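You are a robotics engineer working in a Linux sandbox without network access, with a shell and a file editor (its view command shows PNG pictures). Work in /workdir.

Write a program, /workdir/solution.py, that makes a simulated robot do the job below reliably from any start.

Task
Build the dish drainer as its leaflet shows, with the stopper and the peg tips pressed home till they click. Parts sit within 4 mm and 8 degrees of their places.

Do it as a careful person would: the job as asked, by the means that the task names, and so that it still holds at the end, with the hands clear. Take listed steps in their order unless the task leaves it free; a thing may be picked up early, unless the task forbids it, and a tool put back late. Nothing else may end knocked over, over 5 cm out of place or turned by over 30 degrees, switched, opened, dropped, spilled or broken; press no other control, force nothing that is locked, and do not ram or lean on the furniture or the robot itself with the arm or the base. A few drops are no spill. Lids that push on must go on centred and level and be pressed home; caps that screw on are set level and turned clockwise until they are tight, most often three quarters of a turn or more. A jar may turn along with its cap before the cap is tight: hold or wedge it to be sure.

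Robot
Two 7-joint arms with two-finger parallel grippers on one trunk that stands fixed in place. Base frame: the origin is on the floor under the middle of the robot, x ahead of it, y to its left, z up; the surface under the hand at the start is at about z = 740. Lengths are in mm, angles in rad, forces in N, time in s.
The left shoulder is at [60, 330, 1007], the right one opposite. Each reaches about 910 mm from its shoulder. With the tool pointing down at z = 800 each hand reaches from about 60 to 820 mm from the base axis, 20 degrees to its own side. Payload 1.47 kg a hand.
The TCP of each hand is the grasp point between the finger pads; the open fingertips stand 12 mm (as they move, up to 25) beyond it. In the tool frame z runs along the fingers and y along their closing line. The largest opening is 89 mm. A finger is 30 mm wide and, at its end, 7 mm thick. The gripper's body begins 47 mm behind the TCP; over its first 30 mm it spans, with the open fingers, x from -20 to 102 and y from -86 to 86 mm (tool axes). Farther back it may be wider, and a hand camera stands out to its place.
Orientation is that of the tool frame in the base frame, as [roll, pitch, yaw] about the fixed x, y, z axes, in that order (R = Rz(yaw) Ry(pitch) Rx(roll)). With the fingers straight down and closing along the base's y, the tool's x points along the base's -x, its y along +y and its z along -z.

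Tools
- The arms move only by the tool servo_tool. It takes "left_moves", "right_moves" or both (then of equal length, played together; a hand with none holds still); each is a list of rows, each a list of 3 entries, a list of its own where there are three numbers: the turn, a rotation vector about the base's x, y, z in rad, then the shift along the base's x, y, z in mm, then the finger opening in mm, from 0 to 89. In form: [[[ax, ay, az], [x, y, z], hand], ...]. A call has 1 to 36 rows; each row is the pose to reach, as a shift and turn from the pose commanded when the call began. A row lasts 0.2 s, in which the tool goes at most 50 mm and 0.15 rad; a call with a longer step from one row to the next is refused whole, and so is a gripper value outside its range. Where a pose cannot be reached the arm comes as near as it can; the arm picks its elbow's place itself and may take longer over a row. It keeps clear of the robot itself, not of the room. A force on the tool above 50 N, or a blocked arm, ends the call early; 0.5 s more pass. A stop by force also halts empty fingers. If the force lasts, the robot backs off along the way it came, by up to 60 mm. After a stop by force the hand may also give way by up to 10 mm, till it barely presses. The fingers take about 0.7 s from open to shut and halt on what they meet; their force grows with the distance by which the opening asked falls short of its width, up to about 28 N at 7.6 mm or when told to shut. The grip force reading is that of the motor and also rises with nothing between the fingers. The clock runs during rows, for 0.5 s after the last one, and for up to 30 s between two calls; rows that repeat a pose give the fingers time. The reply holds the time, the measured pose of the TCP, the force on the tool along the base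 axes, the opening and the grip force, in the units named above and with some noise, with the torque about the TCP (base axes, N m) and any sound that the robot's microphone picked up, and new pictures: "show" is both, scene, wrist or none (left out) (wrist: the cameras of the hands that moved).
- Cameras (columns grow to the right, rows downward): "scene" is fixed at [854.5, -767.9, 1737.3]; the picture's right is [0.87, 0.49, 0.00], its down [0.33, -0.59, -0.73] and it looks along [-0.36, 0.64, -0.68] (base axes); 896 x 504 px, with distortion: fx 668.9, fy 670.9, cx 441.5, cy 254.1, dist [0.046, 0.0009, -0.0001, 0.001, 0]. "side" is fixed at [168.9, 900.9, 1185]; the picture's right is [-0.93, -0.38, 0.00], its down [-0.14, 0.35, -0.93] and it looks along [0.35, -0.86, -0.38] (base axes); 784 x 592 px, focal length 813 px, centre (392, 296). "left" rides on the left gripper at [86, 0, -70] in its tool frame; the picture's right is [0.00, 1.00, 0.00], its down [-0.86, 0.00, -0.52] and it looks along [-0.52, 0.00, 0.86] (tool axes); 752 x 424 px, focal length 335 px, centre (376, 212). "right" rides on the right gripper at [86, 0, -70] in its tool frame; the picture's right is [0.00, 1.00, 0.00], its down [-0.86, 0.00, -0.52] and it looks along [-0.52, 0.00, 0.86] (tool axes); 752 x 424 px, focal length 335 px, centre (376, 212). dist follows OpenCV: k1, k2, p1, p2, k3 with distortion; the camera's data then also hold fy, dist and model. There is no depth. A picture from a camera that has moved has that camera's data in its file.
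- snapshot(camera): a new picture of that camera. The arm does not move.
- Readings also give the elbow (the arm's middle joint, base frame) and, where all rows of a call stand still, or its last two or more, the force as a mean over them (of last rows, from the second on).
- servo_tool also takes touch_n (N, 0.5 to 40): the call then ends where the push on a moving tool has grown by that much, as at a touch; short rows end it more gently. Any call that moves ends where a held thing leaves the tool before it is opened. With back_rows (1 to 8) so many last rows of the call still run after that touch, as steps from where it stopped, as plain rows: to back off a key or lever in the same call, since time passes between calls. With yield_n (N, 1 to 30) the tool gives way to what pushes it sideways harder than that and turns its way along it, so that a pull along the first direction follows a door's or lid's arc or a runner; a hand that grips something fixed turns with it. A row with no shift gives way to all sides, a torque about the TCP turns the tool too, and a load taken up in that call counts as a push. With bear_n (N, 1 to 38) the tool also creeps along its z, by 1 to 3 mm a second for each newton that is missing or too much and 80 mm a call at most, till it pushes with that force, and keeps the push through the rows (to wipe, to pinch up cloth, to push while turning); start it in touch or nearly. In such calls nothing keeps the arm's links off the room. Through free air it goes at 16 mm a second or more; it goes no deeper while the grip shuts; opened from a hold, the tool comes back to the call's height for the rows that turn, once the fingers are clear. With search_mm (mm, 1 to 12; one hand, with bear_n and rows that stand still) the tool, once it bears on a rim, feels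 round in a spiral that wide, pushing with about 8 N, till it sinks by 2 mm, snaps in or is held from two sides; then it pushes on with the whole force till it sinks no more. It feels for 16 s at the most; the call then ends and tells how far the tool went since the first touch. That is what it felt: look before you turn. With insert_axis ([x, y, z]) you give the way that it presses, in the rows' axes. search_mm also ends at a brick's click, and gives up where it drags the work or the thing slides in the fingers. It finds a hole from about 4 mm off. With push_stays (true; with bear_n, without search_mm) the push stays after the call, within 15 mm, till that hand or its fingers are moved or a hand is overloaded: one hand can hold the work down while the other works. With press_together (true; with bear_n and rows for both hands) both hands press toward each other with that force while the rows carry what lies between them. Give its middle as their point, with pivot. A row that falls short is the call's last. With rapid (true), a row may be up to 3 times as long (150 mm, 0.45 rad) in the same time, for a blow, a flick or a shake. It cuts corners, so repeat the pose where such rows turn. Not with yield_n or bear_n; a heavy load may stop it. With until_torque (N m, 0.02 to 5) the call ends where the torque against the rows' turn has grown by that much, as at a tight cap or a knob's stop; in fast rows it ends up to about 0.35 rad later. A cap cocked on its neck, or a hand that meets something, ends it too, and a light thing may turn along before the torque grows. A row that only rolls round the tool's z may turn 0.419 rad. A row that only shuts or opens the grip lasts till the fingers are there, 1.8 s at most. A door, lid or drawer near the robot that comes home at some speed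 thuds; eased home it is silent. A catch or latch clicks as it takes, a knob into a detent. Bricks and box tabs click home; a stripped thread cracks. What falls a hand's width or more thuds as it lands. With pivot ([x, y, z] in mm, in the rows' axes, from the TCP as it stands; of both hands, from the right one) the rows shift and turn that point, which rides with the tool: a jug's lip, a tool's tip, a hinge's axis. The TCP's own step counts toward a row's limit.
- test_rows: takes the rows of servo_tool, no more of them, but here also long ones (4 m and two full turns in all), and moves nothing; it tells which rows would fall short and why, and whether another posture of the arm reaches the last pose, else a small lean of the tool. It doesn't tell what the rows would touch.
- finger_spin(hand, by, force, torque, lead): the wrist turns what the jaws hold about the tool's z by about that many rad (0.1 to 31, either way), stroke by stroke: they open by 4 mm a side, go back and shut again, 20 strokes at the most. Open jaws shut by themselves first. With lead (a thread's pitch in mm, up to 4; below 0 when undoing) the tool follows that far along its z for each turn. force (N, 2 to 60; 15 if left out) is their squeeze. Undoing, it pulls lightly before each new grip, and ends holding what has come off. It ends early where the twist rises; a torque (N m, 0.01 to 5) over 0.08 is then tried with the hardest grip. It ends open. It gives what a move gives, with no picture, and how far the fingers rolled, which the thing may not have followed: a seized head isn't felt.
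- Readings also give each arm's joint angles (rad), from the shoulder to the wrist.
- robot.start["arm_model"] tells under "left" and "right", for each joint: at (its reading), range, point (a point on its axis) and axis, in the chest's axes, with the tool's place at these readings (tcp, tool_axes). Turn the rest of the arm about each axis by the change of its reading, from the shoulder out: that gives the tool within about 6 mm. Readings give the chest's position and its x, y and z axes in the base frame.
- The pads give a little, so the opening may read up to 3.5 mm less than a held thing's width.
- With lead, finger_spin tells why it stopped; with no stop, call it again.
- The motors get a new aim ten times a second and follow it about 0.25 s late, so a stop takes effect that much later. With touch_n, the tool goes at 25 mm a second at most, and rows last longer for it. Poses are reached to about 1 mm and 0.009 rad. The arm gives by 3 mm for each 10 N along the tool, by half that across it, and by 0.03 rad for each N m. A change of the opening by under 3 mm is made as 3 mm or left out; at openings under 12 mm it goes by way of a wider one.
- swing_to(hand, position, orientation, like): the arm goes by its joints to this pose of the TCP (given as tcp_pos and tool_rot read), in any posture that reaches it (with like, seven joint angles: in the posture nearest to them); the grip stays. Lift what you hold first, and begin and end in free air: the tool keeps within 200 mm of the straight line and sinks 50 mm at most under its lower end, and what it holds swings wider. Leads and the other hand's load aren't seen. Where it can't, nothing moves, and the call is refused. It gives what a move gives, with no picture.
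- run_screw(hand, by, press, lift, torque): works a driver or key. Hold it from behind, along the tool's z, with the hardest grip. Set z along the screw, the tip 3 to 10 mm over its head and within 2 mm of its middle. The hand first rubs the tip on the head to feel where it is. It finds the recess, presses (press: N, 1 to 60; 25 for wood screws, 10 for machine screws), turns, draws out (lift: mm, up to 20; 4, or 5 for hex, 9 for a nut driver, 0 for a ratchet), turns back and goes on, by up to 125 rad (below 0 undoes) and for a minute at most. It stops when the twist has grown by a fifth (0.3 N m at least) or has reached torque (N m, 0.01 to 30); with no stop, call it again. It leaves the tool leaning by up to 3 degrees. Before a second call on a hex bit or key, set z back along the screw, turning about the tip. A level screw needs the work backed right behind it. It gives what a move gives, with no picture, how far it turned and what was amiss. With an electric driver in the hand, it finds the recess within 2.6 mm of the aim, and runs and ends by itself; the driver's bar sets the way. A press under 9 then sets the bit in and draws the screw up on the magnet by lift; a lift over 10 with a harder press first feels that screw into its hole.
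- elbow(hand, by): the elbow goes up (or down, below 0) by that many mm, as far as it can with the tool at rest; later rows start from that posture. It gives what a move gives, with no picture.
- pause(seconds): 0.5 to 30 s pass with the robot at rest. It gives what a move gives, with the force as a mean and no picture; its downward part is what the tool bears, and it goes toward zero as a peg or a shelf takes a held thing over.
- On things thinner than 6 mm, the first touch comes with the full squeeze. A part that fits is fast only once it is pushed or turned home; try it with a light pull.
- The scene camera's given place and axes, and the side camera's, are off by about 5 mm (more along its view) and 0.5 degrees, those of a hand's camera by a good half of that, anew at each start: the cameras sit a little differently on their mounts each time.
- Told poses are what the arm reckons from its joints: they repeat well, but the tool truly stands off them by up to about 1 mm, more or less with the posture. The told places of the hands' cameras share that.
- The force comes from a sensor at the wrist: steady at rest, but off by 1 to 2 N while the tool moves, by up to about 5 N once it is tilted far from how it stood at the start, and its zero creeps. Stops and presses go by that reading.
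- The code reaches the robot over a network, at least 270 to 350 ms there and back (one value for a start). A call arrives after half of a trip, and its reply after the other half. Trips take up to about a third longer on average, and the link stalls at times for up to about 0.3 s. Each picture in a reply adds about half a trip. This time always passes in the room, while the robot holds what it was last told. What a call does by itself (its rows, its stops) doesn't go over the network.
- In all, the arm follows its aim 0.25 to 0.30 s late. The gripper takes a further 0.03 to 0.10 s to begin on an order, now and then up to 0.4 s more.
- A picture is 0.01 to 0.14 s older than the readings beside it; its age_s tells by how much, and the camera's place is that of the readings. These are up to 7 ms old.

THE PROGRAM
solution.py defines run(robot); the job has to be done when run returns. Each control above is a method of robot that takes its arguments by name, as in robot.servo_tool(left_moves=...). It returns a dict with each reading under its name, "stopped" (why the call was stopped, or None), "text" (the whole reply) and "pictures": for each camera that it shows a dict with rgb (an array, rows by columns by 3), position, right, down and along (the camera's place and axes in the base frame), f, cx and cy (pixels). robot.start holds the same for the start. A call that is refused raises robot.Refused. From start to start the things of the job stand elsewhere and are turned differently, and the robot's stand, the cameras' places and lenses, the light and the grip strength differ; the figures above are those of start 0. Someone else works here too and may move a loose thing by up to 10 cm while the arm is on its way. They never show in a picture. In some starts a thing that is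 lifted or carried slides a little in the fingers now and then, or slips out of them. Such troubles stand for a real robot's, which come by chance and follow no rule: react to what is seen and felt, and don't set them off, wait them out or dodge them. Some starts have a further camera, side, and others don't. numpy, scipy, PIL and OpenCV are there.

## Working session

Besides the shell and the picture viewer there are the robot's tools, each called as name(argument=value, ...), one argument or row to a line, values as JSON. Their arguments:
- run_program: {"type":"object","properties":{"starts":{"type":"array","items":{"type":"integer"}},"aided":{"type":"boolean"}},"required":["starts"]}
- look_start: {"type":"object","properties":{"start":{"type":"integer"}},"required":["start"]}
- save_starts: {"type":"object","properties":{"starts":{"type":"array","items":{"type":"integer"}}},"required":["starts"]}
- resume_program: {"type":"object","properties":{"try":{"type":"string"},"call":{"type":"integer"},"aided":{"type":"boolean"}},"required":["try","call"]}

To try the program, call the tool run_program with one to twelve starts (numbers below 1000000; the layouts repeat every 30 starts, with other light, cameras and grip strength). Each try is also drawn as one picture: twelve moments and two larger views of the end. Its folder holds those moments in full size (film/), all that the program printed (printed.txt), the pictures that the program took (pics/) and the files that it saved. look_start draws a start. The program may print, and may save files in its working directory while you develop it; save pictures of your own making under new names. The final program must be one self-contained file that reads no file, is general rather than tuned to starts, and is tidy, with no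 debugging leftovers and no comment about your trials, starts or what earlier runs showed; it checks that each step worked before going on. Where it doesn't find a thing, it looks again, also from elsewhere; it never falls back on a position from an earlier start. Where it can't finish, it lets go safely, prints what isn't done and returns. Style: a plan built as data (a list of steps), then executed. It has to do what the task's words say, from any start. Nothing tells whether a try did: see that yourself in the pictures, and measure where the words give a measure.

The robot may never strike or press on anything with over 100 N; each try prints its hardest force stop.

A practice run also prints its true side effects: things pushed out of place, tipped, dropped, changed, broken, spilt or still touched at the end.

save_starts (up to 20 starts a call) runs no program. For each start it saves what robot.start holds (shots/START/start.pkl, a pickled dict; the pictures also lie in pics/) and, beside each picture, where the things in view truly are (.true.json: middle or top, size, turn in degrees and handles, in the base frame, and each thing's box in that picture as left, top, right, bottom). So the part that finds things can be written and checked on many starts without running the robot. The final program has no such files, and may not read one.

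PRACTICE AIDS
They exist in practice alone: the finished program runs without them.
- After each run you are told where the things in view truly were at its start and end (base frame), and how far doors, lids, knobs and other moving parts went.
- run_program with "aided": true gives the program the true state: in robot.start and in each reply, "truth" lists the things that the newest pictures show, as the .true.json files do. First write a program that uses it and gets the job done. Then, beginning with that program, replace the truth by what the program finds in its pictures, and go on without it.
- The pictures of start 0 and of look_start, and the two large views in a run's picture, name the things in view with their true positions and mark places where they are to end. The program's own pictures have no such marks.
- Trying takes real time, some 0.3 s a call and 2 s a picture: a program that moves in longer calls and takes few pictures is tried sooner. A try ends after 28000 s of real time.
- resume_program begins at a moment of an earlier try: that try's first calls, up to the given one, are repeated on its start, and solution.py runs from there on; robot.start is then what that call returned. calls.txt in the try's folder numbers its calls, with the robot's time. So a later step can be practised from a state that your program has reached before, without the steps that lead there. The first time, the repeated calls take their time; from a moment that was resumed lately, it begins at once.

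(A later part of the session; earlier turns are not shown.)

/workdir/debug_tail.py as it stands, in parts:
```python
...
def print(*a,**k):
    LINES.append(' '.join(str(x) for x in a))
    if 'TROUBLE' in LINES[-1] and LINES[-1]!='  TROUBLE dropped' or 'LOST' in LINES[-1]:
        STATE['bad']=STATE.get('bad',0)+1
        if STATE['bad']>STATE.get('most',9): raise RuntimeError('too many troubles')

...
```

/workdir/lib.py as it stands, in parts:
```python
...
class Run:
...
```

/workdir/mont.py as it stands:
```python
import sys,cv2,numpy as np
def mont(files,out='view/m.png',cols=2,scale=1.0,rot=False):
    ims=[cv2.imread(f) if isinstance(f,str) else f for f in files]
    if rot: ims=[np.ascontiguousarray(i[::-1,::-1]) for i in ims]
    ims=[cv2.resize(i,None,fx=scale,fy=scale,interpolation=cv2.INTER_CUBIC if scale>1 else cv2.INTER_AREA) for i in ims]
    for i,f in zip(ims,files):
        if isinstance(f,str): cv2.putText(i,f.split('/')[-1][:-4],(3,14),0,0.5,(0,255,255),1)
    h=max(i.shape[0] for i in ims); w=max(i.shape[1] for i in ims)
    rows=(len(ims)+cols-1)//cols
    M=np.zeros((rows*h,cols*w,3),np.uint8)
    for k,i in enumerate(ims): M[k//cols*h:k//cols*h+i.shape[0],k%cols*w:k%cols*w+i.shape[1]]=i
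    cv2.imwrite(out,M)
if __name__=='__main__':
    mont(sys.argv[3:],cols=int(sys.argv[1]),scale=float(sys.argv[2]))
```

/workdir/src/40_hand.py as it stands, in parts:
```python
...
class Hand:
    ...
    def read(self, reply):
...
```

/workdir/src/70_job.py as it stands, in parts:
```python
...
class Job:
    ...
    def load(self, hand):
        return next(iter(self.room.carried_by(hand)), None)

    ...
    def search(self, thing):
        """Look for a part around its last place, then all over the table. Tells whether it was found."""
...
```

```bash
cd /workdir && grep -v '^ *File\|^ *~\|^    [a-z]\| fit \|probe\|touch at\|gripped\|found \|mount\|pressed\|tier' runs/023_start22/out.txt | sed 's/  */ /g' | cut -c1-130 | tail -32 | tr '\n' '|'; echo; cat calls.py; python3 calls.py 023_start22 535 560
```

```text
peg 2 in its socket| pick right usual [ 0. 0. 94.9 0. 180. ] 0.2 15 | rests [0.2 0.3 0.2] [0.2 0.1 0. ] 0.89|tip 1 on its peg| pick left usual [ -1.7 0. 30.2 0. 170. ] 3.6 15 | #642 heard: thud| INJECT drop 10 34| TROUBLE dropped| inspected [ 436.1 -102.1 749.4 127.5 180. ] 0.76 226 flat 0.73 [ 436.3 -102. 759.7 127.5 173.5]| FOUND tip [ 436.1 -102.1 749.4 127.5 180. ] None|tip 1 on its peg| pick left usual [ 0. 0. 28. 0. 180.] 4.0 -15 | #702 heard: snap| rests [ 0. -0.1 1.3] [0.1 0. 0. ] 0.97|tip 2 on its peg| pick right usual [ 0. 0. 28. 0. 180.] 3.4 105 | INJECT drop 33 44| TROUBLE dropped| #770 TEST right hand would fall short: row 4, 5 (row 4: the arm would meet the robot's body; short by 4.0 mm and 0.035 rad; anoth| inspected [ 226. -163.7 749.1 -50.5 90. ] 0.15 50 flat 0.11 [ 218.1 -169.8 752.8 -118.9 111.1]| LOST tip|Traceback (most recent call last):| ^^^^^^^^^^^^^^^^^^^^^^^^|<run_path>.Trouble: dropped||During handling of the above exception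, another exception occurred:||Traceback (most recent call last):| ^^^^^^^^^^^^^^^^^^^^^^^^^^^^^^^^^^^^^^^|RuntimeError: too many troubles||cpu 373.3 calls 870|
from lib import *
R=Run(sys.argv[1]); a,b=int(sys.argv[2]),int(sys.argv[3])
for n,(name,k,r) in enumerate(R.log,1):
    if not a<=n<=b: continue
    if name in('snapshot','test_rows'): print(n,name,k.get('camera','')); continue
    h=k.get('hand') or ('left' if 'left_moves' in k else 'right')
    T=pose(r[h+'_tcp_pos'],Rotation.from_euler('xyz',r[h+'_tool_rot']).as_matrix())
    m=k.get(h+'_moves',[[[0]*3,[0]*3,0]])
    print(n,h[0],len(m),np.round(m[-1][1],1),np.degrees(m[-1][0]).round(1),m[-1][2],{a:b for a,b in k.items() if 'moves' not in a and name=='servo_tool'},'->',T[:3,3].round(1),round(np.degrees(heading_of(T)),1),round(180-np.degrees(lean_of(T)),1),'op',r[h+'_opening'],'F',r[h+'_ft_force'],'M',r[h+'_wrist_torque'],r.get('heard',''),(r['stopped'] or '')[:18])
535 test_rows 
536 r 25 [-72.    0.8   0. ] [ 32.5 -39.1 -75.2] 89.0 {} -> [ 500.9 -149.3  890.3] -0.3 55.0 op 88.4 F [0.0, 0.2, -0.3] M [-0.03, -0.08, -0.03]  
537 r 3 [ -0.1   0.  -31.5] [0. 0. 0.] 89.0 {} -> [ 500.1 -149.5  858.7] -0.3 55.0 op 88.8 F [-0.1, 0.1, -0.3] M [-0.02, -0.08, -0.02]  
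538 snapshot right
539 test_rows 
540 r 3 [ 0.   0.  35.9] [-0. -0. -0.] 26 {} -> [ 500.  -148.9  895.1] -0.3 55.1 op 26.4 F [0.1, 0.2, -0.4] M [-0.02, -0.09, -0.03]  
541 r 15 [70.   2.5 -0. ] [-7.  54.7 14.1] 26 {} -> [ 569.7 -146.5  894.7] 15.0 0.2 op 26.4 F [-0.1, 0.9, -0.9] M [-0.14, -0.04, 0.01]  
542 snapshot right
543 r 2 [-0.5 -0.2 -5. ] [ 0. -0.  0.] 26 {} -> [ 570.3 -146.8  890.7] 15.0 0.1 op 26.4 F [-0.1, 0.7, -0.5] M [-0.1, -0.05, 0.03]  
544 r 14 [ -0.1  -0.  -55.2] [0. 0. 0.] 26 {'touch_n': 6} -> [ 569.4 -146.8  834.8] 15.0 0.2 op 26.4 F [0.1, 0.9, -0.2] M [-0.14, -0.02, 0.02]  
545 snapshot right
546 r 4 [ 0.3 -0.2 -0.2] [ 0. -0.  0.] 0.0 {} -> [ 570.6 -146.7  835. ] 15.0 0.1 op 11.9 F [0.1, 0.8, -0.4] M [-0.12, 0.0, 0.03]  
547 r 14 [ 0.  0. 55.] [0. 0. 0.] 0.0 {'touch_n': 15} -> [ 569.9 -147.   889.6] 15.0 0.1 op 11.9 F [0.2, 0.7, -0.9] M [-0.09, 0.01, 0.01]  
548 test_rows 
549 r 6 [  0.    0.  127.2] [-0. -0. -0.] 0.0 {} -> [ 569.2 -147.1  965.1] 14.9 0.2 op 11.9 F [0.0, 1.1, -0.7] M [-0.16, -0.04, 0.01]  
550 r 3 [ 0.8  0.1 51.8] [-0.2  0.1  0.1] 0.0 {} -> [ 567.5 -148.3  972.7] 14.8 0.4 op 11.9 F [0.1, 0.9, -0.6] M [-0.12, -0.01, 0.0]  
551 r 4 [0. 0. 0.] [0. 0. 0.] 0.0 {} -> [ 567.5 -148.2  972.7] 14.9 0.4 op 11.9 F [0.2, 0.9, -0.6] M [-0.12, -0.01, 0.0]  
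552 r 1 [0. 0. 0.] [ 0. -0.  0.] 0.0 {'touch_n': 15} -> [ 567.5 -148.2  972.6] 14.9 0.4 op 11.9 F [0.1, 0.7, -0.6] M [-0.09, -0.02, 0.0]  
553 test_rows 
554 r 2 [2.4 1.2 0. ] [-0.1  0.4  0.2] 0.0 {} -> [ 567.4 -147.5  971.9] 15.4 0.4 op 11.9 F [0.3, 0.6, -0.8] M [-0.1, 0.02, 0.02]  
555 r 4 [  0.5   0.1 -82.8] [-0.   0.1 -0.1] 0.0 {} -> [ 567.8 -147.4  889.1] 15.4 0.4 op 11.9 F [0.1, 0.8, -0.5] M [-0.11, -0.03, 0.0]  
556 r 15 [  0.    0.  -56.1] [-0.  0. -0.] 0.0 {'touch_n': 4} -> [ 568.2 -148.1  835.1] 15.3 0.4 op 11.9 F [0.3, 0.9, -0.2] M [-0.1, 0.01, 0.01]  stopped in row 15 
557 r 4 [0. 0. 0.] [0. 0. 0.] 26.0 {} -> [ 568.2 -148.1  835.1] 15.3 0.4 op 25.7 F [0.4, 0.7, -0.6] M [-0.11, 0.03, 0.0]  
558 r 3 [ 0.  0. 55.] [ 0.  0. -0.] 26.0 {} -> [ 567.6 -147.7  890.1] 15.3 0.4 op 25.7 F [0.4, 0.8, -0.7] M [-0.12, 0.04, 0.03]  
559 test_rows 
560 r 6 [  0.    0.  126.8] [-0. -0.  0.] 89.0 {} -> [ 567.2 -148.2  975.2] 15.1 0.7 op 88.4 F [0.2, 0.8, -0.7] M [-0.11, 0.01, 0.01]  
```

View /workdir/runs/023_start3/film.png

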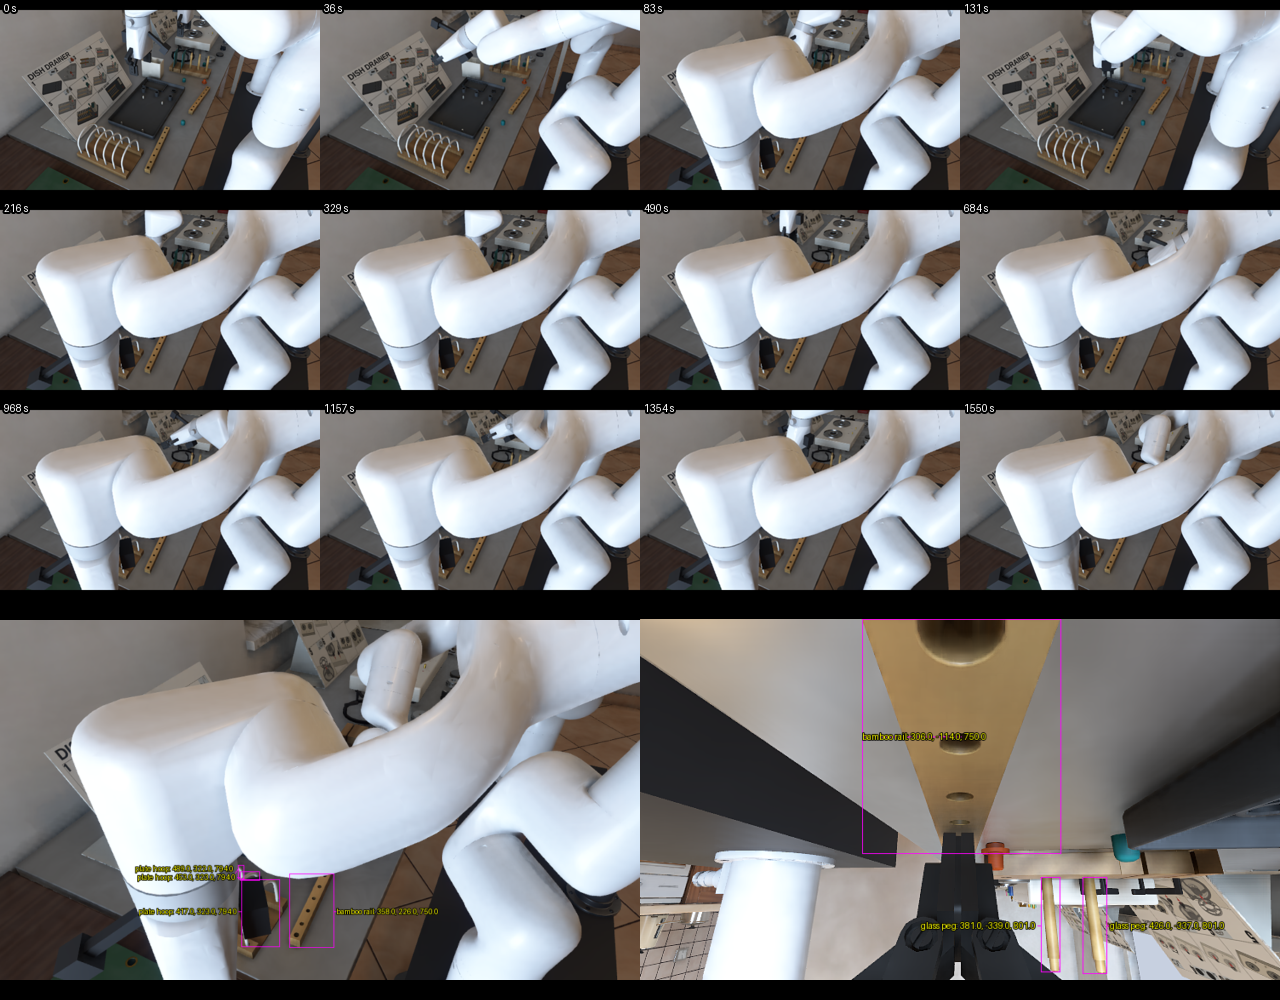

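```bash
cd /workdir && cat > t15.py <<'EOF'
from lib import *
R=Run(sys.argv[1]); h=sys.argv[2]
print([j if not isinstance(j,dict) else j for j in [R.d['start']['arm_model'][h]['range']]] if hasattr(R,'d') else '')
for n in map(int,sys.argv[3].split(',')):
    name,k,r=R.log[n-1]
    print(n,name,r.get(h+'_tcp_pos'),r.get(h+'_joint angles'),r.get(h+'_elbow'),r['text'][:400] if name=='test_rows' else '')
EOF
sed -n 1,30p lib.py; python3 t15.py 023_start22 right 470,500,510,520,530,536,541,547,548,550; python3 -c "
import pickle; d=pickle.load(open('/workdir/runs/023_start22/log.pkl','rb')); print(d['start']['arm_model']['right']['range'])"; python3 - <<'EOF'
import re
for l in open('/workdir/runs/023_start3/out.txt'):
    if re.search('INJECT|gripped|pick|FOUND|afresh [0-9]|probe|touch at|rests|TROUBLE',l): print(re.sub(' +',' ',l.strip())[:90],end=' | ')
    if l.startswith('peg 1'): break
EOF
```

```text
import glob,time,pickle,sys
for f in sorted(glob.glob('/workdir/src/[0-8]*.py')): exec(compile(open(f).read(),f,'exec'))
from mont import mont
np.set_printoptions(suppress=True,precision=2,linewidth=170)
def xyy(T): return np.r_[T[:3,3],np.degrees(yaw_of(T)),np.degrees(lean_of(T))].round(1)
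def draw(view,items,centre=None,scale=1,size=None,gamma=1,hiding=()):
    w,h=size or (int(752*scale),int(424*scale)); u,v=view.project(np.array(centre,float))[0] if centre is not None else (376,212)
    M=np.array([[scale,0,w/2-scale*(u-.5)],[0,scale,h/2-scale*(v-.5)]])
    im=cv2.warpAffine(np.clip(view.rgb[...,::-1],0,255).astype(np.uint8),M,(w,h),flags=cv2.INTER_CUBIC); im=(255*(im/255.)**gamma).astype(np.uint8)
    for kind,T in items:
        for looks,X,n,t in view.samples(kind,T,list(hiding)):
            for p in (view.project(X)[0]-(u,v))*scale+(w/2,h/2): cv2.circle(im,(int(p[0]*16),int(p[1]*16)),12,(0,255,0) if kind.name not in('tip','divider') else (255,0,255),-1,cv2.LINE_AA,4)
    return im
class Hh:
    def boxes(s): return []
class Run:
    def __init__(s,d):
        if not d.startswith('runs'): d=sorted(glob.glob('/workdir/runs/'+d))[-1]
        s.d=d; s.__dict__.update(pickle.load(open(d+'/log.pkl','rb')))
        s.hands={n:Hh() for n in('left','right')}
        for k,(n,h) in enumerate(s.hands.items()): h.name=n; h.other=Hh(); h.mount=s.mounts[k] if s.mounts else None
        s.by={v[0]:v for v in s.views}
        files=sorted((f for f in glob.glob(d+'/pics/*.png') if '/000_' not in f and ('left' in f or 'right' in f)),key=lambda f:int(f.split('/')[-1].split('_')[0]))[-len(s.views):]; s.files={v[0]:f for v,f in zip(s.views,files)}
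    def view(s,n):
        _,name,T,op,m=s.by[n]; h=s.hands[name]; h.T=T; h.opening=op
        p=dict(next(l[2]['pictures'][name] for l in s.log[n-1::-1] if name in l[2].get('pictures',{}))); p['rgb']=cv2.imread(s.files[n])[...,::-1]
        o='left' if name=='right' else 'right'; r=next(l[2] for l in s.log[n-1::-1] if o+'_tcp_pos' in l[2])
        g=Hand.__new__(Hand); g.name=o; g.side=1; g.heard=''; g.read(r); h.other=g
        v=View(h,p); v.n=n; return v
    def survey_views(s): return [s.view(v[0]) for v in s.views[:16]]
[[-3.05433, 3.05433], [-2.02458, 2.05949], [-3.05433, 3.05433], [-0.05236, 3.15905], [-3.05433, 3.05433], [-1.65806, 3.10669], [-3.05433, 3.05433]]
pick right usual [ 0. 0. 91.6 0. 180. ] 0.1 4 | #77 fit holder [ 599.4 -212.9 740.6 3.4 0. ] d=[ 0.4 0.5 -0.3] [-0. -0. -0.3] sup 0.66 e 0 | #80 fit holder [ 598.9 -213.1 740. 3.9 0. ] d=[-0.5 -0.2 -0.5] [-0. -0. 0.6] sup 0.62 e 0. | gripped 56.1 [0.5 0.5 2.4] | probe False -0.2 [-0.3 0.3 0.2] [0.5 1.3] | afresh 1 [-0.8 -0.3 0.9 -0. 0.3 -0. ] 0.61 0.86 | probe False -0.5 [-0.3 0. 0.1] [ 1. -0.4] | probe False 0.2 [ 0. 0.3 -0.2] [-1. 0.7] | probe False 0.1 [-0.1 0.1 0.2] [ 0.7 -0.6] | probe False -0.1 [-0.2 -0.1 0.7] [-1.8 0.1] | probe False -0.1 [ 0. -0.1 0.2] [2.4 0.5] | probe False -0.3 [-0.4 0.2 0.3] [-0.7 -1.8] | probe False -0.2 [-0.1 0.1 -0.2] [0.2 1.8] | probe False -0.2 [-0.1 0.3 0.2] [-1. 0.5] | probe False -0.4 [-0.2 0.2 0.4] [-1.7 -0.6] | probe False -0.0 [-0.1 -0.2 0.2] [1.9 0.4] | probe False -0.2 [-0.3 0. 0.5] [ 1.4 -0.7] | probe False -0.1 [-0.2 0.2 -0.2] [ 0.4 -1. ] | probe False -0.1 [ 0. -0.1 0. ] [ 0. -2.] | probe False -0.1 [-0.3 0.1 -0.2] [0.2 2.2] | probe False -0.4 [-0.3 0.1 -0.1] [0. 1.2] | afresh 1 [-0.9 -0.4 1.1 -0.1 0.3 -0.1] 0.64 0.87 | probe True -5.0 [-0.2 0.3 -0.9] [-0.7 -0.1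] | touch at 0.3 [-0.6 0.1 0.2] [-0.2 0.3] | rests [0.3 0.1 1.6] [-0.9 -0.1 0.1] 0.73 | pick right usual [ 0. 0. 114.5 0. 180. ] 2.5 -87 | #179 fit peg block [ 427.1 -336.5 741.2 2.6 0. ] d=[0.2 0.6 0.2] [-0. 0. -0.3] sup 0.80 e  | #179 fit divider [ 471.4 -334.5 745.2 -86.9 0.6] d=[-0. 0.3 0. ] [ 0.6 -0.1 0.5] sup 0.86  | #182 fit peg block [ 427.1 -335.7 741.5 2.6 0. ] d=[0. 0.8 0.4] [-0. 0. 0.] sup 0.77 e 0.7 | #182 fit divider [ 471.7 -333.8 745.4 -86.6 0.8] d=[ 0.1 0.3 -0.1] [0.1 0.3 0.3] sup 0.78  | gripped 2.7 [-0.2 0.2 -0.2] | INJECT drop 1 49 | TROUBLE dropped | FOUND divider [ 518.8 -333.4 798.5 92.9 3. ] peg block | pick right usual [ -0. 0. 121.9 90. 180. ] 5.5 3 | #209 fit peg block [ 427.1 -335.9 741.5 2.7 0. ] d=[ 0.2 0.6 -0.1] [ 0. -0. -0.1] sup 0.86 | #209 fit divider [ 516.3 -331.3 745.4 -87.3 1.1] d=[-0.3 0.4 -0.1] [-1. -0.5 0. ] sup 0.87 | #212 fit peg block [ 426.9 -336. 741.5 2.7 0. ] d=[-0.2 -0.1 -0. ] [ 0. 0. -0.] sup 0.80 e | #212 fit divider [ 515.7 -331.3 745.8 -87.2 0.9] d=[-0.2 -0.5 0.4] [ 1.5 -0.2 0.1] sup 0.8 | gripped 48.3 [1.2 0.7 0. ] | afresh 1 [ 4.5 0. 3.8 -0.1 -2.7 -0. ] 0.83 0.77 | probe True -5.1 [-0.5 0. -0.3] [-0.7 -0.3] | touch at 29.0 [-0.6 -0.2 1.1] [ 0.4 -0.1] | rests [-0.2 -0.6 1.7] [-0.1 0.6 0. ] 0.42 | TROUBLE the divider is not seen at its place | FOUND divider [ 524.8 -125.2 805.2 90.2 1.7] tray | pick right usual [ 0. 0. 114.5 0. 180. ] 2.5 -87 | #334 fit peg block [ 426.3 -336.1 741.5 2.7 0. ] d=[-0.5 0.2 -0.1] [-0. -0. -0.1] sup 0.74 | #334 fit divider [ 515.4 -332.1 742.4 -87.1 1.8] d=[-0. -0.1 -0. ] [ 1.3 -0. 0.1] sup 0.48 | #337 fit peg block [ 426.2 -335.8 741.6 2.7 0. ] d=[-0.2 0.3 0.1] [-0. 0. -0.] sup 0.70 e  | #337 fit divider [ 515.7 -331.8 742.5 -86.8 1.1] d=[-0. 0.5 0. ] [ 0.9 -0.1 0.3] sup 0.30  | gripped 0.0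 [-0.6 0.1 0.2] | TROUBLE the fingers did not close on the divider | FOUND divider [ 562.8 -125.2 806.1 90.1 0.1] tray | Traceback (most recent call last):
  File "/workdir/t15.py", line 3, in <module>
    print([j if not isinstance(j,dict) else j for j in [R.d['start']['arm_model'][h]['range']]] if hasattr(R,'d') else '')
                                                        ~~~^^^^^^^^^
TypeError: string indices must be integers, not 'str'
```

```bash
cd /workdir && python3 calls.py 023_start3 183 194 | cut -c1-170; sed -i '/arm_model/d' t15.py; python3 t15.py 023_start22 right 470,500,510,520,530,536,541,547,548,550
```

```text
183 r 4 [1.5 0.6 0.3] [0.  0.  0.3] 0.0 {} -> [ 471.9 -334.3  860. ] -86.9 0.1 op 2.7 F [-0.2, 0.2, -0.2] M [-0.03, -0.02, 0.02]  
184 r 9 [ 0.  0. 34.] [ 0. -0. -0.] 0.0 {'touch_n': 15} -> [ 471.5 -333.9  893.7] -86.9 0.1 op 2.7 F [-0.1, 0.2, -0.4] M [-0.03, 0.0, 0.02]  
185 r 2 [ 0.   0.  26.3] [ 0. -0.  0.] 0.0 {} -> [ 471.7 -334.1  920.7] -86.9 0.1 op 2.7 F [-0.1, 0.2, -0.6] M [-0.04, -0.01, 0.02]  
186 r 4 [-0.   0.  52.5] [0. 0. 0.] 28 {} -> [ 471.4 -334.1  972.7] -86.9 0.1 op 27.9 F [-0.1, 0.1, -0.3] M [-0.01, 0.0, 0.02]  
187 r 4 [0. 0. 0.] [0. 0. 0.] 28.0 {} -> [ 471.5 -333.8  972.6] -86.9 0.1 op 27.9 F [-0.1, 0.0, -0.3] M [0.0, 0.0, 0.02]  
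188 r 4 [0. 0. 0.] [0. 0. 0.] 16.0 {} -> [ 471.5 -333.8  972.6] -86.4 0.1 op 16.0 F [-0.1, 0.1, -0.4] M [-0.02, 0.0, 0.03]  
189 r 3 [ 0.  0. 34.] [ 0. -0.  0.] 16.0 {} -> [ 471.  -333.9 1006.6] -86.4 0.1 op 16.0 F [-0.3, 0.1, -0.2] M [-0.02, -0.03, 0.02]  
190 test_rows 
191 r 23 [-23.1   0.9   0. ] [-23.4 -24.5  83.9] 89.0 {} -> [ 448.7 -333.  1007.1] -0.5 30.8 op 88.8 F [0.1, 0.6, 0.5] M [-0.07, 0.06, -0.02]  
192 r 2 [ -0.1  -0.  -23. ] [ 0.1 -0.  -0. ] 89.0 {} -> [ 448.3 -332.9  984.1] -0.6 30.8 op 88.8 F [0.2, 0.6, 0.4] M [-0.07, 0.07, -0.02]  
193 snapshot right
194 test_rows 
470 servo_tool [480.7, -197.9, 902.8] [0.496, -0.204, -0.197, 2.588, -0.127, 0.401, 0.141] [56.8, -343.0, 1304.1] 
500 servo_tool [557.2, -223.8, 894.9] [0.627, 0.225, -0.44, 2.004, 0.115, 0.935, -0.133] [164.1, -282.9, 1281.9] 
510 snapshot None None None 
520 servo_tool [470.0, -99.6, 979.7] [-0.49, -0.658, 1.168, 2.759, 0.124, -0.117, 0.646] [-61.0, -211.2, 1251.0] 
530 snapshot None None None 
536 servo_tool [500.9, -149.3, 890.3] [-0.18, 0.442, 1.025, 2.587, 1.044, -1.072, -0.557] [216.1, -313.0, 1259.9] 
541 servo_tool [569.7, -146.5, 894.7] [-0.035, 1.138, 1.166, 0.93, 2.152, -1.538, -2.609] [335.9, -290.9, 1111.0] 
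547 servo_tool [569.9, -147.0, 889.6] [-0.045, 1.143, 1.171, 0.949, 2.145, -1.525, -2.601] [336.9, -294.1, 1110.2] 
548 test_rows None None None right hand would fall short: row 5, 6 (row 5: joint 6, 7 at its end (1 is at the shoulder); short by 97.0 mm and 0.175 rad; another posture of the arm reaches the last pose)
550 servo_tool [567.5, -148.3, 972.7] [0.243, 1.049, 0.55, 0.469, 2.667, -1.674, -2.918] [322.0, -237.2, 1113.9] 
```

```bash
cd /workdir && cat > t16.py <<'EOF'
from lib import *
# t16 run n1,n2.. : plain pictures of the views nearest to those calls
R=Run(sys.argv[1]); ims=[]; sc=float(sys.argv[3]) if len(sys.argv)>3 else .55
for n in map(int,sys.argv[2].split(',')):
    k=min(R.files,key=lambda m:abs(m-n)); im=cv2.resize(cv2.imread(R.files[k]),None,fx=sc,fy=sc,interpolation=cv2.INTER_AREA)
    cv2.putText(im,str(k),(3,14),0,0.5,(0,255,255),1); ims.append(im)
mont(ims,cols=3)
EOF
python3 t16.py 023_start3 193,198,203,209,220,235
```

```text
(no output)
```

View /workdir/view/m.png

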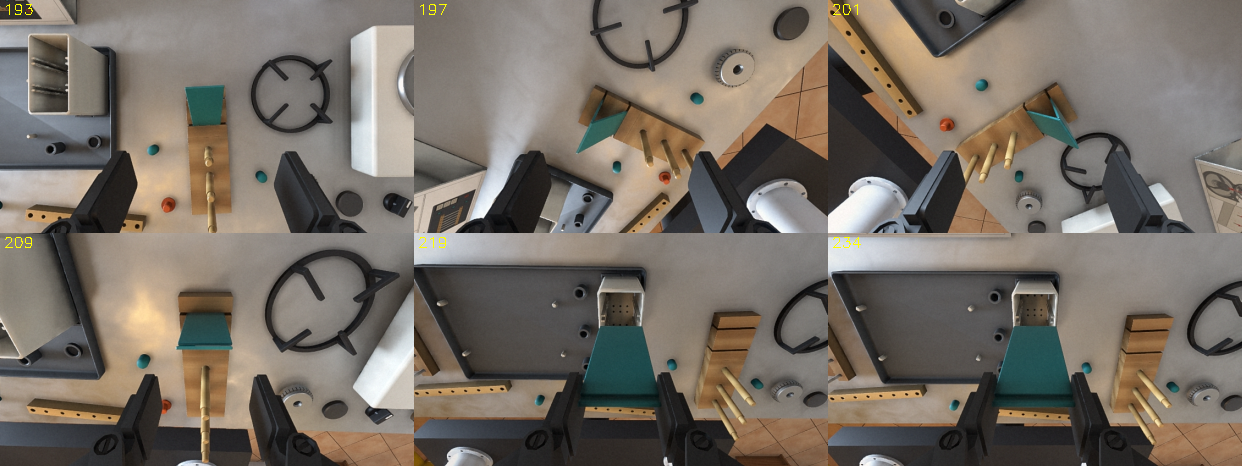

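```bash
cd /workdir && cat > st.py <<'EOF'
import re,glob,sys,collections,numpy as np
P=collections.defaultdict(list); S=collections.defaultdict(list); RS=collections.defaultdict(list); AU=collections.defaultdict(list)
for pat in sys.argv[1:]:
  for f in sorted(glob.glob('/workdir/runs/%s/out.txt'%pat)):
    L=open(f).read().split('\n'); run=f.split('/')[-2].replace('_start',':')
    if any('INJECT' in l for l in L): continue
    k=None;n=0
    for l in L:
        if re.match('(stopper|rail|hoop|cutlery|divider|peg|tip) ',l): k=l.split()[0]; n=0
        if l.startswith('  probe'): n+=1
        m=re.match(r'  afresh \d \[(.*)\]',l)
        if m:
            v=np.array(m[1].split(),float)
            if abs(v[:3]).max()>2.5 or abs(v[3:]).max()>2.5: S[k].append('%s(%.0f,%.0f,%.0fd)'%(run,v[0],v[2],v[4]))
        if l.startswith('  rests'): P[k].append((n,run)); RS[k].append(float(l.split()[-1]))
        if l.startswith('  audit'): AU[l.split()[1]].append(float(re.search(r' (\d\.\d+) \d+ \[',l)[1]))
for k in P:
    print(k,len(P[k]),'probes>1:',[f'{r}={n}' for n,r in P[k] if n>1],'rests',np.percentile(RS[k],[0,10,50]).round(2),'audit',np.percentile(AU[k] or [0],[0,10,50]).round(2)); print('    slides',' '.join(S[k]))
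EOF
python3 st.py '01[4-9]*' '02[01]*'
```

```text
Traceback (most recent call last):
  File "/workdir/st.py", line 15, in <module>
    if l.startswith('  rests'): P[k].append((n,run)); RS[k].append(float(l.split()[-1]))
                                                                   ~~~~~^^^^^^^^^^^^^^^
ValueError: could not convert string to float: '0.1]'
```

```bash
cd /workdir && python3 st.py '01[89]*' '02[01]*'
```

```text
Traceback (most recent call last):
  File "/workdir/st.py", line 15, in <module>
    if l.startswith('  rests'): P[k].append((n,run)); RS[k].append(float(l.split()[-1]))
                                                                   ~~~~~^^^^^^^^^^^^^^^
ValueError: could not convert string to float: ']'
```

```bash
cd /workdir && sed -i "s/RS\[k\].append(float(l.split()\[-1\]))/RS[k].append(float(l.split()[-1]) if l[-1]!=']' else np.nan)/; s/np.percentile(RS/np.nanpercentile(RS/" st.py && python3 st.py '01[4-9]*' '02[01]*' 2>/dev/null
```

```text
stopper 24 probes>1: ['018:19=2', '021:5=2', '021:6=2'] rests [nan nan nan] audit [0. 0. 0.]
    slides 
rail 47 probes>1: ['018:17=2', '021:4=10', '021:4=4'] rests [nan nan nan] audit [0. 0. 0.]
    slides 018:19(2,-4,-0d)
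hoop 84 probes>1: ['018:16=3', '018:17=2', '021:5=4', '021:5=2', '021:5=2'] rests [nan nan nan] audit [0. 0. 0.]
    slides 018:16(-1,7,3d) 018:17(-2,11,3d) 018:19(-2,12,2d) 018:19(-1,2,7d) 021:16(-1,4,4d) 021:25(0,12,12d) 021:25(5,12,9d) 021:25(2,12,12d) 021:26(0,-3,1d) 021:26(0,-3,1d) 021:26(0,-3,1d) 021:5(0,-3,3d) 021:5(0,-3,4d) 021:5(0,-3,0d) 021:5(1,6,-2d)
cutlery 11 probes>1: ['015:12=4', '018:15=2', '018:18=5'] rests [nan nan nan] audit [0. 0. 0.]
    slides 
divider 21 probes>1: ['015:12=2', '018:17=2', '018:18=3', '021:16=2', '021:5=3', '021:5=2', '021:6=3'] rests [nan nan nan] audit [0. 0. 0.]
    slides 018:18(-2,4,1d) 021:16(0,7,0d) 021:16(-0,11,0d) 021:6(-1,5,1d)
peg 33 probes>1: [] rests [nan nan nan] audit [0. 0. 0.]
    slides 
tip 32 probes>1: ['021:5=2'] rests [nan nan nan] audit [0. 0. 0.]
    slides 017:22(-3,2,-0d)
```

```bash
cd /workdir && grep -n "probe\|afresh 1" runs/023_start3/out.txt | head -3; grep "fit" runs/023_start3/out.txt | sed -n '1,400p' | grep -v "afresh\|survey\|locate\|spot\|calibr" | sed 's/  */ /g' | cut -c1-150 | sed -n 1,16p; python3 calls.py 023_start3 104 124 | cut -c1-175
```

```text
24:  probe False -0.2 [-0.3  0.3  0.2] [0.5 1.3]
156:  afresh 1 [-0.8 -0.3  0.9 -0.   0.3 -0. ] 0.61 0.86
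162:  probe False -0.5 [-0.3  0.   0.1] [ 1.  -0.4]
 #77 fit holder [ 599.4 -212.9 740.6 3.4 0. ] d=[ 0.4 0.5 -0.3] [-0. -0. -0.3] sup 0.66 e 0.84 n 533 confirm<pick
 #80 fit holder [ 598.9 -213.1 740. 3.9 0. ] d=[-0.5 -0.2 -0.5] [-0. -0. 0.6] sup 0.62 e 0.84 n 446 confirm<pick
 #87 fit tray [500.7 16.2 739.6 -89.9 0.1] d=[-1.3 -1.1 0. ] [ 0. -0. 0.] sup 0.71 e 0.70 n 268 follow_tray<measure<line_up
 #87 fit holder [ 543.3 -125.3 777.2 -0.1 0.4] d=[-0.3 0.2 -0.7] [-0. -0.3 0. ] sup 0.61 e 0.92 n 435 measure<line_up<put
 #89 fit tray [500.7 16. 739.6 -89.9 0.1] d=[0.2 0. 0. ] [-0. 0. 0.] sup 0.75 e 0.78 n 248 follow_tray<measure<line_up
 #89 fit holder [ 543.4 -124.5 756.2 -0.1 0.5] d=[-0.3 0.3 -0.8] [-0. -0.3 0. ] sup 0.61 e 0.91 n 430 measure<line_up<put
 #106 fit tray [500.8 15.8 739.6 -89.9 0.1] d=[ 0.2 0. -0. ] [-0. 0. 0.] sup 0.75 e 0.71 n 271 follow_tray<measure<line_up
 #106 fit holder [ 541.9 -124.7 778.6 0. 0.3] d=[-0.2 0.1 -0.2] [-0. 0. 0.] sup 0.63 e 0.91 n 427 measure<line_up<put
 #108 fit tray [500.5 15.9 739.6 -89.8 0.1] d=[-0.1 -0.2 0. ] [0. 0. 0.1] sup 0.75 e 0.76 n 255 follow_tray<measure<line_up
 #108 fit holder [ 542.6 -125.3 756.7 0. 0.3] d=[-0.1 0. -0.1] [-0. 0. 0.] sup 0.62 e 0.91 n 427 measure<line_up<put
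 #167 fit tray [500.9 16. 739.6 -89.8 0.1] d=[-0.2 0.3 0. ] [ 0. 0. -0.] sup 0.72 e 0.73 n 269 follow_tray<measure<line_up
 #167 fit holder [ 542.8 -124.8 779.3 0.1 0.1] d=[-0.1 -0. -0. ] [-0. 0. 0.] sup 0.62 e 0.91 n 427 measure<line_up<put
 #169 fit tray [500.5 15.8 739.6 -89.9 0.1] d=[ 0.2 -0.3 0. ] [-0. 0. -0.] sup 0.74 e 0.76 n 249 follow_tray<measure<line_up
 #169 fit holder [ 542.7 -124.4 756.9 0.1 0.2] d=[-0.1 -0. -0. ] [-0. 0. -0.] sup 0.62 e 0.91 n 427 measure<line_up<put
 #175 fit holder [ 543.2 -124.5 746. 0.3 0.9] d=[0.3 0.1 1.6] [-0.9 -0.1 0.1] sup 0.73 e 0.90 n 531 let_go<carry_out
 #179 fit peg block [ 427.1 -336.5 741.2 2.6 0. ] d=[0.2 0.6 0.2] [-0. 0. -0.3] sup 0.80 e 0.77 n 376 confirm<pick
104 r 2 [-0.1 -0.3 -0.1] [-0.3  0.1  0.1] 44.0 {} -> [ 543.1 -124.6  892.4] 0.5 0.6 op 56.1 F [-0.5, 0.2, -0.8] M [-0.03, -0.06, 0.02]  
105 r 2 [  0.1  -0.  -21.3] [ 0.1 -0.1 -0.1] 44.0 {} -> [ 543.  -124.7  871.3] 0.0 0.5 op 56.1 F [-0.4, 0.3, -0.9] M [-0.04, -0.03, 0.02]  
106 snapshot right
107 r 6 [  0.4  -0.2 -21.8] [ 0.1 -0.   0. ] 44.0 {'touch_n': 3} -> [ 543.7 -125.3  849.3] 0.0 0.5 op 56.1 F [-0.3, 0.1, -1.0] M [-0.03, -0.04, 0.03]  
108 snapshot right
109 r 2 [-0.   0.2 -0.2] [ 0.1 -0.   0.1] 44.0 {} -> [ 543.7 -125.4  849.5] 0.5 0.0 op 56.1 F [-0.1, 0.0, -0.7] M [-0.01, -0.01, 0.02]  
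110 r 8 [ 0.   0.1 -7.8] [ 0.   0.  -0.1] 44.0 {'touch_n': 3} -> [ 544.3 -125.1  846. ] 0.5 0.1 op 56.1 F [-0.3, 0.0, 0.1] M [-0.03, -0.1, 0.03]  stopped in row 7 (
111 r 2 [0. 0. 3.] [0. 0. 0.] 44.0 {} -> [ 544.2 -125.3  848.8] 0.5 0.0 op 56.1 F [-0.3, 0.1, -0.9] M [-0.02, -0.03, 0.02]  
112 r 2 [-0.4  1.1  0.1] [ 0.1  0.3 -1.2] 44.0 {} -> [ 544.  -124.4  848.9] -1.0 0.8 op 56.1 F [0.0, 0.1, -1.1] M [-0.02, 0.0, 0.02]  
113 r 8 [-0.   0.1 -7.5] [-0.  -0.1  0.1] 44.0 {'touch_n': 3} -> [ 543.8 -124.4  846.7] -1.0 0.8 op 56.1 F [0.0, 0.3, -0.2] M [-0.01, -0.03, 0.03]  stopped in row 5 (
114 r 2 [0. 0. 3.] [0. 0. 0.] 44.0 {} -> [ 544.  -124.2  849.4] -1.0 0.8 op 56.1 F [-0.2, -0.2, -0.9] M [0.03, -0.01, 0.02]  
115 r 2 [ 0.  -1.3 -0.2] [-0.1 -0.6  2.1] 44.0 {} -> [ 543.7 -125.5  849.3] 1.2 0.2 op 56.1 F [0.1, 0.2, -0.9] M [-0.03, 0.03, 0.03]  
116 r 8 [ 0.  -0.  -7.9] [ 0.1  0.1 -0. ] 44.0 {'touch_n': 3} -> [ 544.2 -125.   846.6] 1.2 0.2 op 56.1 F [-0.1, 0.1, 0.2] M [-0.05, 0.01, 0.03]  stopped in row 6 (
117 r 2 [0. 0. 3.] [0. 0. 0.] 44.0 {} -> [ 544.1 -125.1  849. ] 1.2 0.2 op 56.1 F [0.0, -0.1, -1.0] M [0.0, 0.01, 0.02]  
118 r 2 [-1.6  0.1 -0.4] [ 0.3  0.2 -1. ] 44.0 {} -> [ 541.9 -125.4  848.9] 0.2 0.3 op 56.1 F [-0.2, -0.1, -0.9] M [0.01, -0.03, 0.02]  
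119 r 8 [ 0.1  0.1 -7.5] [-0.1  0.  -0. ] 44.0 {'touch_n': 3} -> [ 542.2 -125.   846.4] 0.2 0.4 op 56.1 F [-0.2, -0.1, 0.7] M [-0.06, 0.08, 0.03]  stopped in row 6 (
120 r 2 [0. 0. 3.] [0. 0. 0.] 44.0 {} -> [ 542.1 -125.3  849.1] 0.2 0.3 op 56.1 F [-0.2, 0.2, -1.1] M [-0.03, -0.01, 0.02]  
121 r 2 [ 3.   0.2 -0.2] [-0.2 -0.  -0. ] 44.0 {} -> [ 545.1 -124.7  848.6] 0.2 0.4 op 56.1 F [0.0, 0.2, -1.2] M [-0.04, 0.01, 0.02]  
122 r 8 [ 0.  -0.  -7.5] [-0.1  0.  -0. ] 44.0 {'touch_n': 3} -> [ 545.8 -124.6  846.4] 0.2 0.2 op 56.1 F [0.0, -0.1, 0.2] M [-0.04, -0.05, 0.02]  stopped in row 6 (
123 r 2 [0. 0. 3.] [0. 0. 0.] 44.0 {} -> [ 545.3 -124.7  849.2] 0.2 0.4 op 56.1 F [0.0, 0.0, -1.3] M [0.0, 0.01, 0.03]  
124 r 2 [-1.8 -1.6 -0.2] [-0.2  0.2 -0.1] 44.0 {} -> [ 543.3 -126.   849.4] 0.2 0.6 op 56.1 F [0.0, 0.1, -0.9] M [-0.03, 0.01, 0.02]  
```

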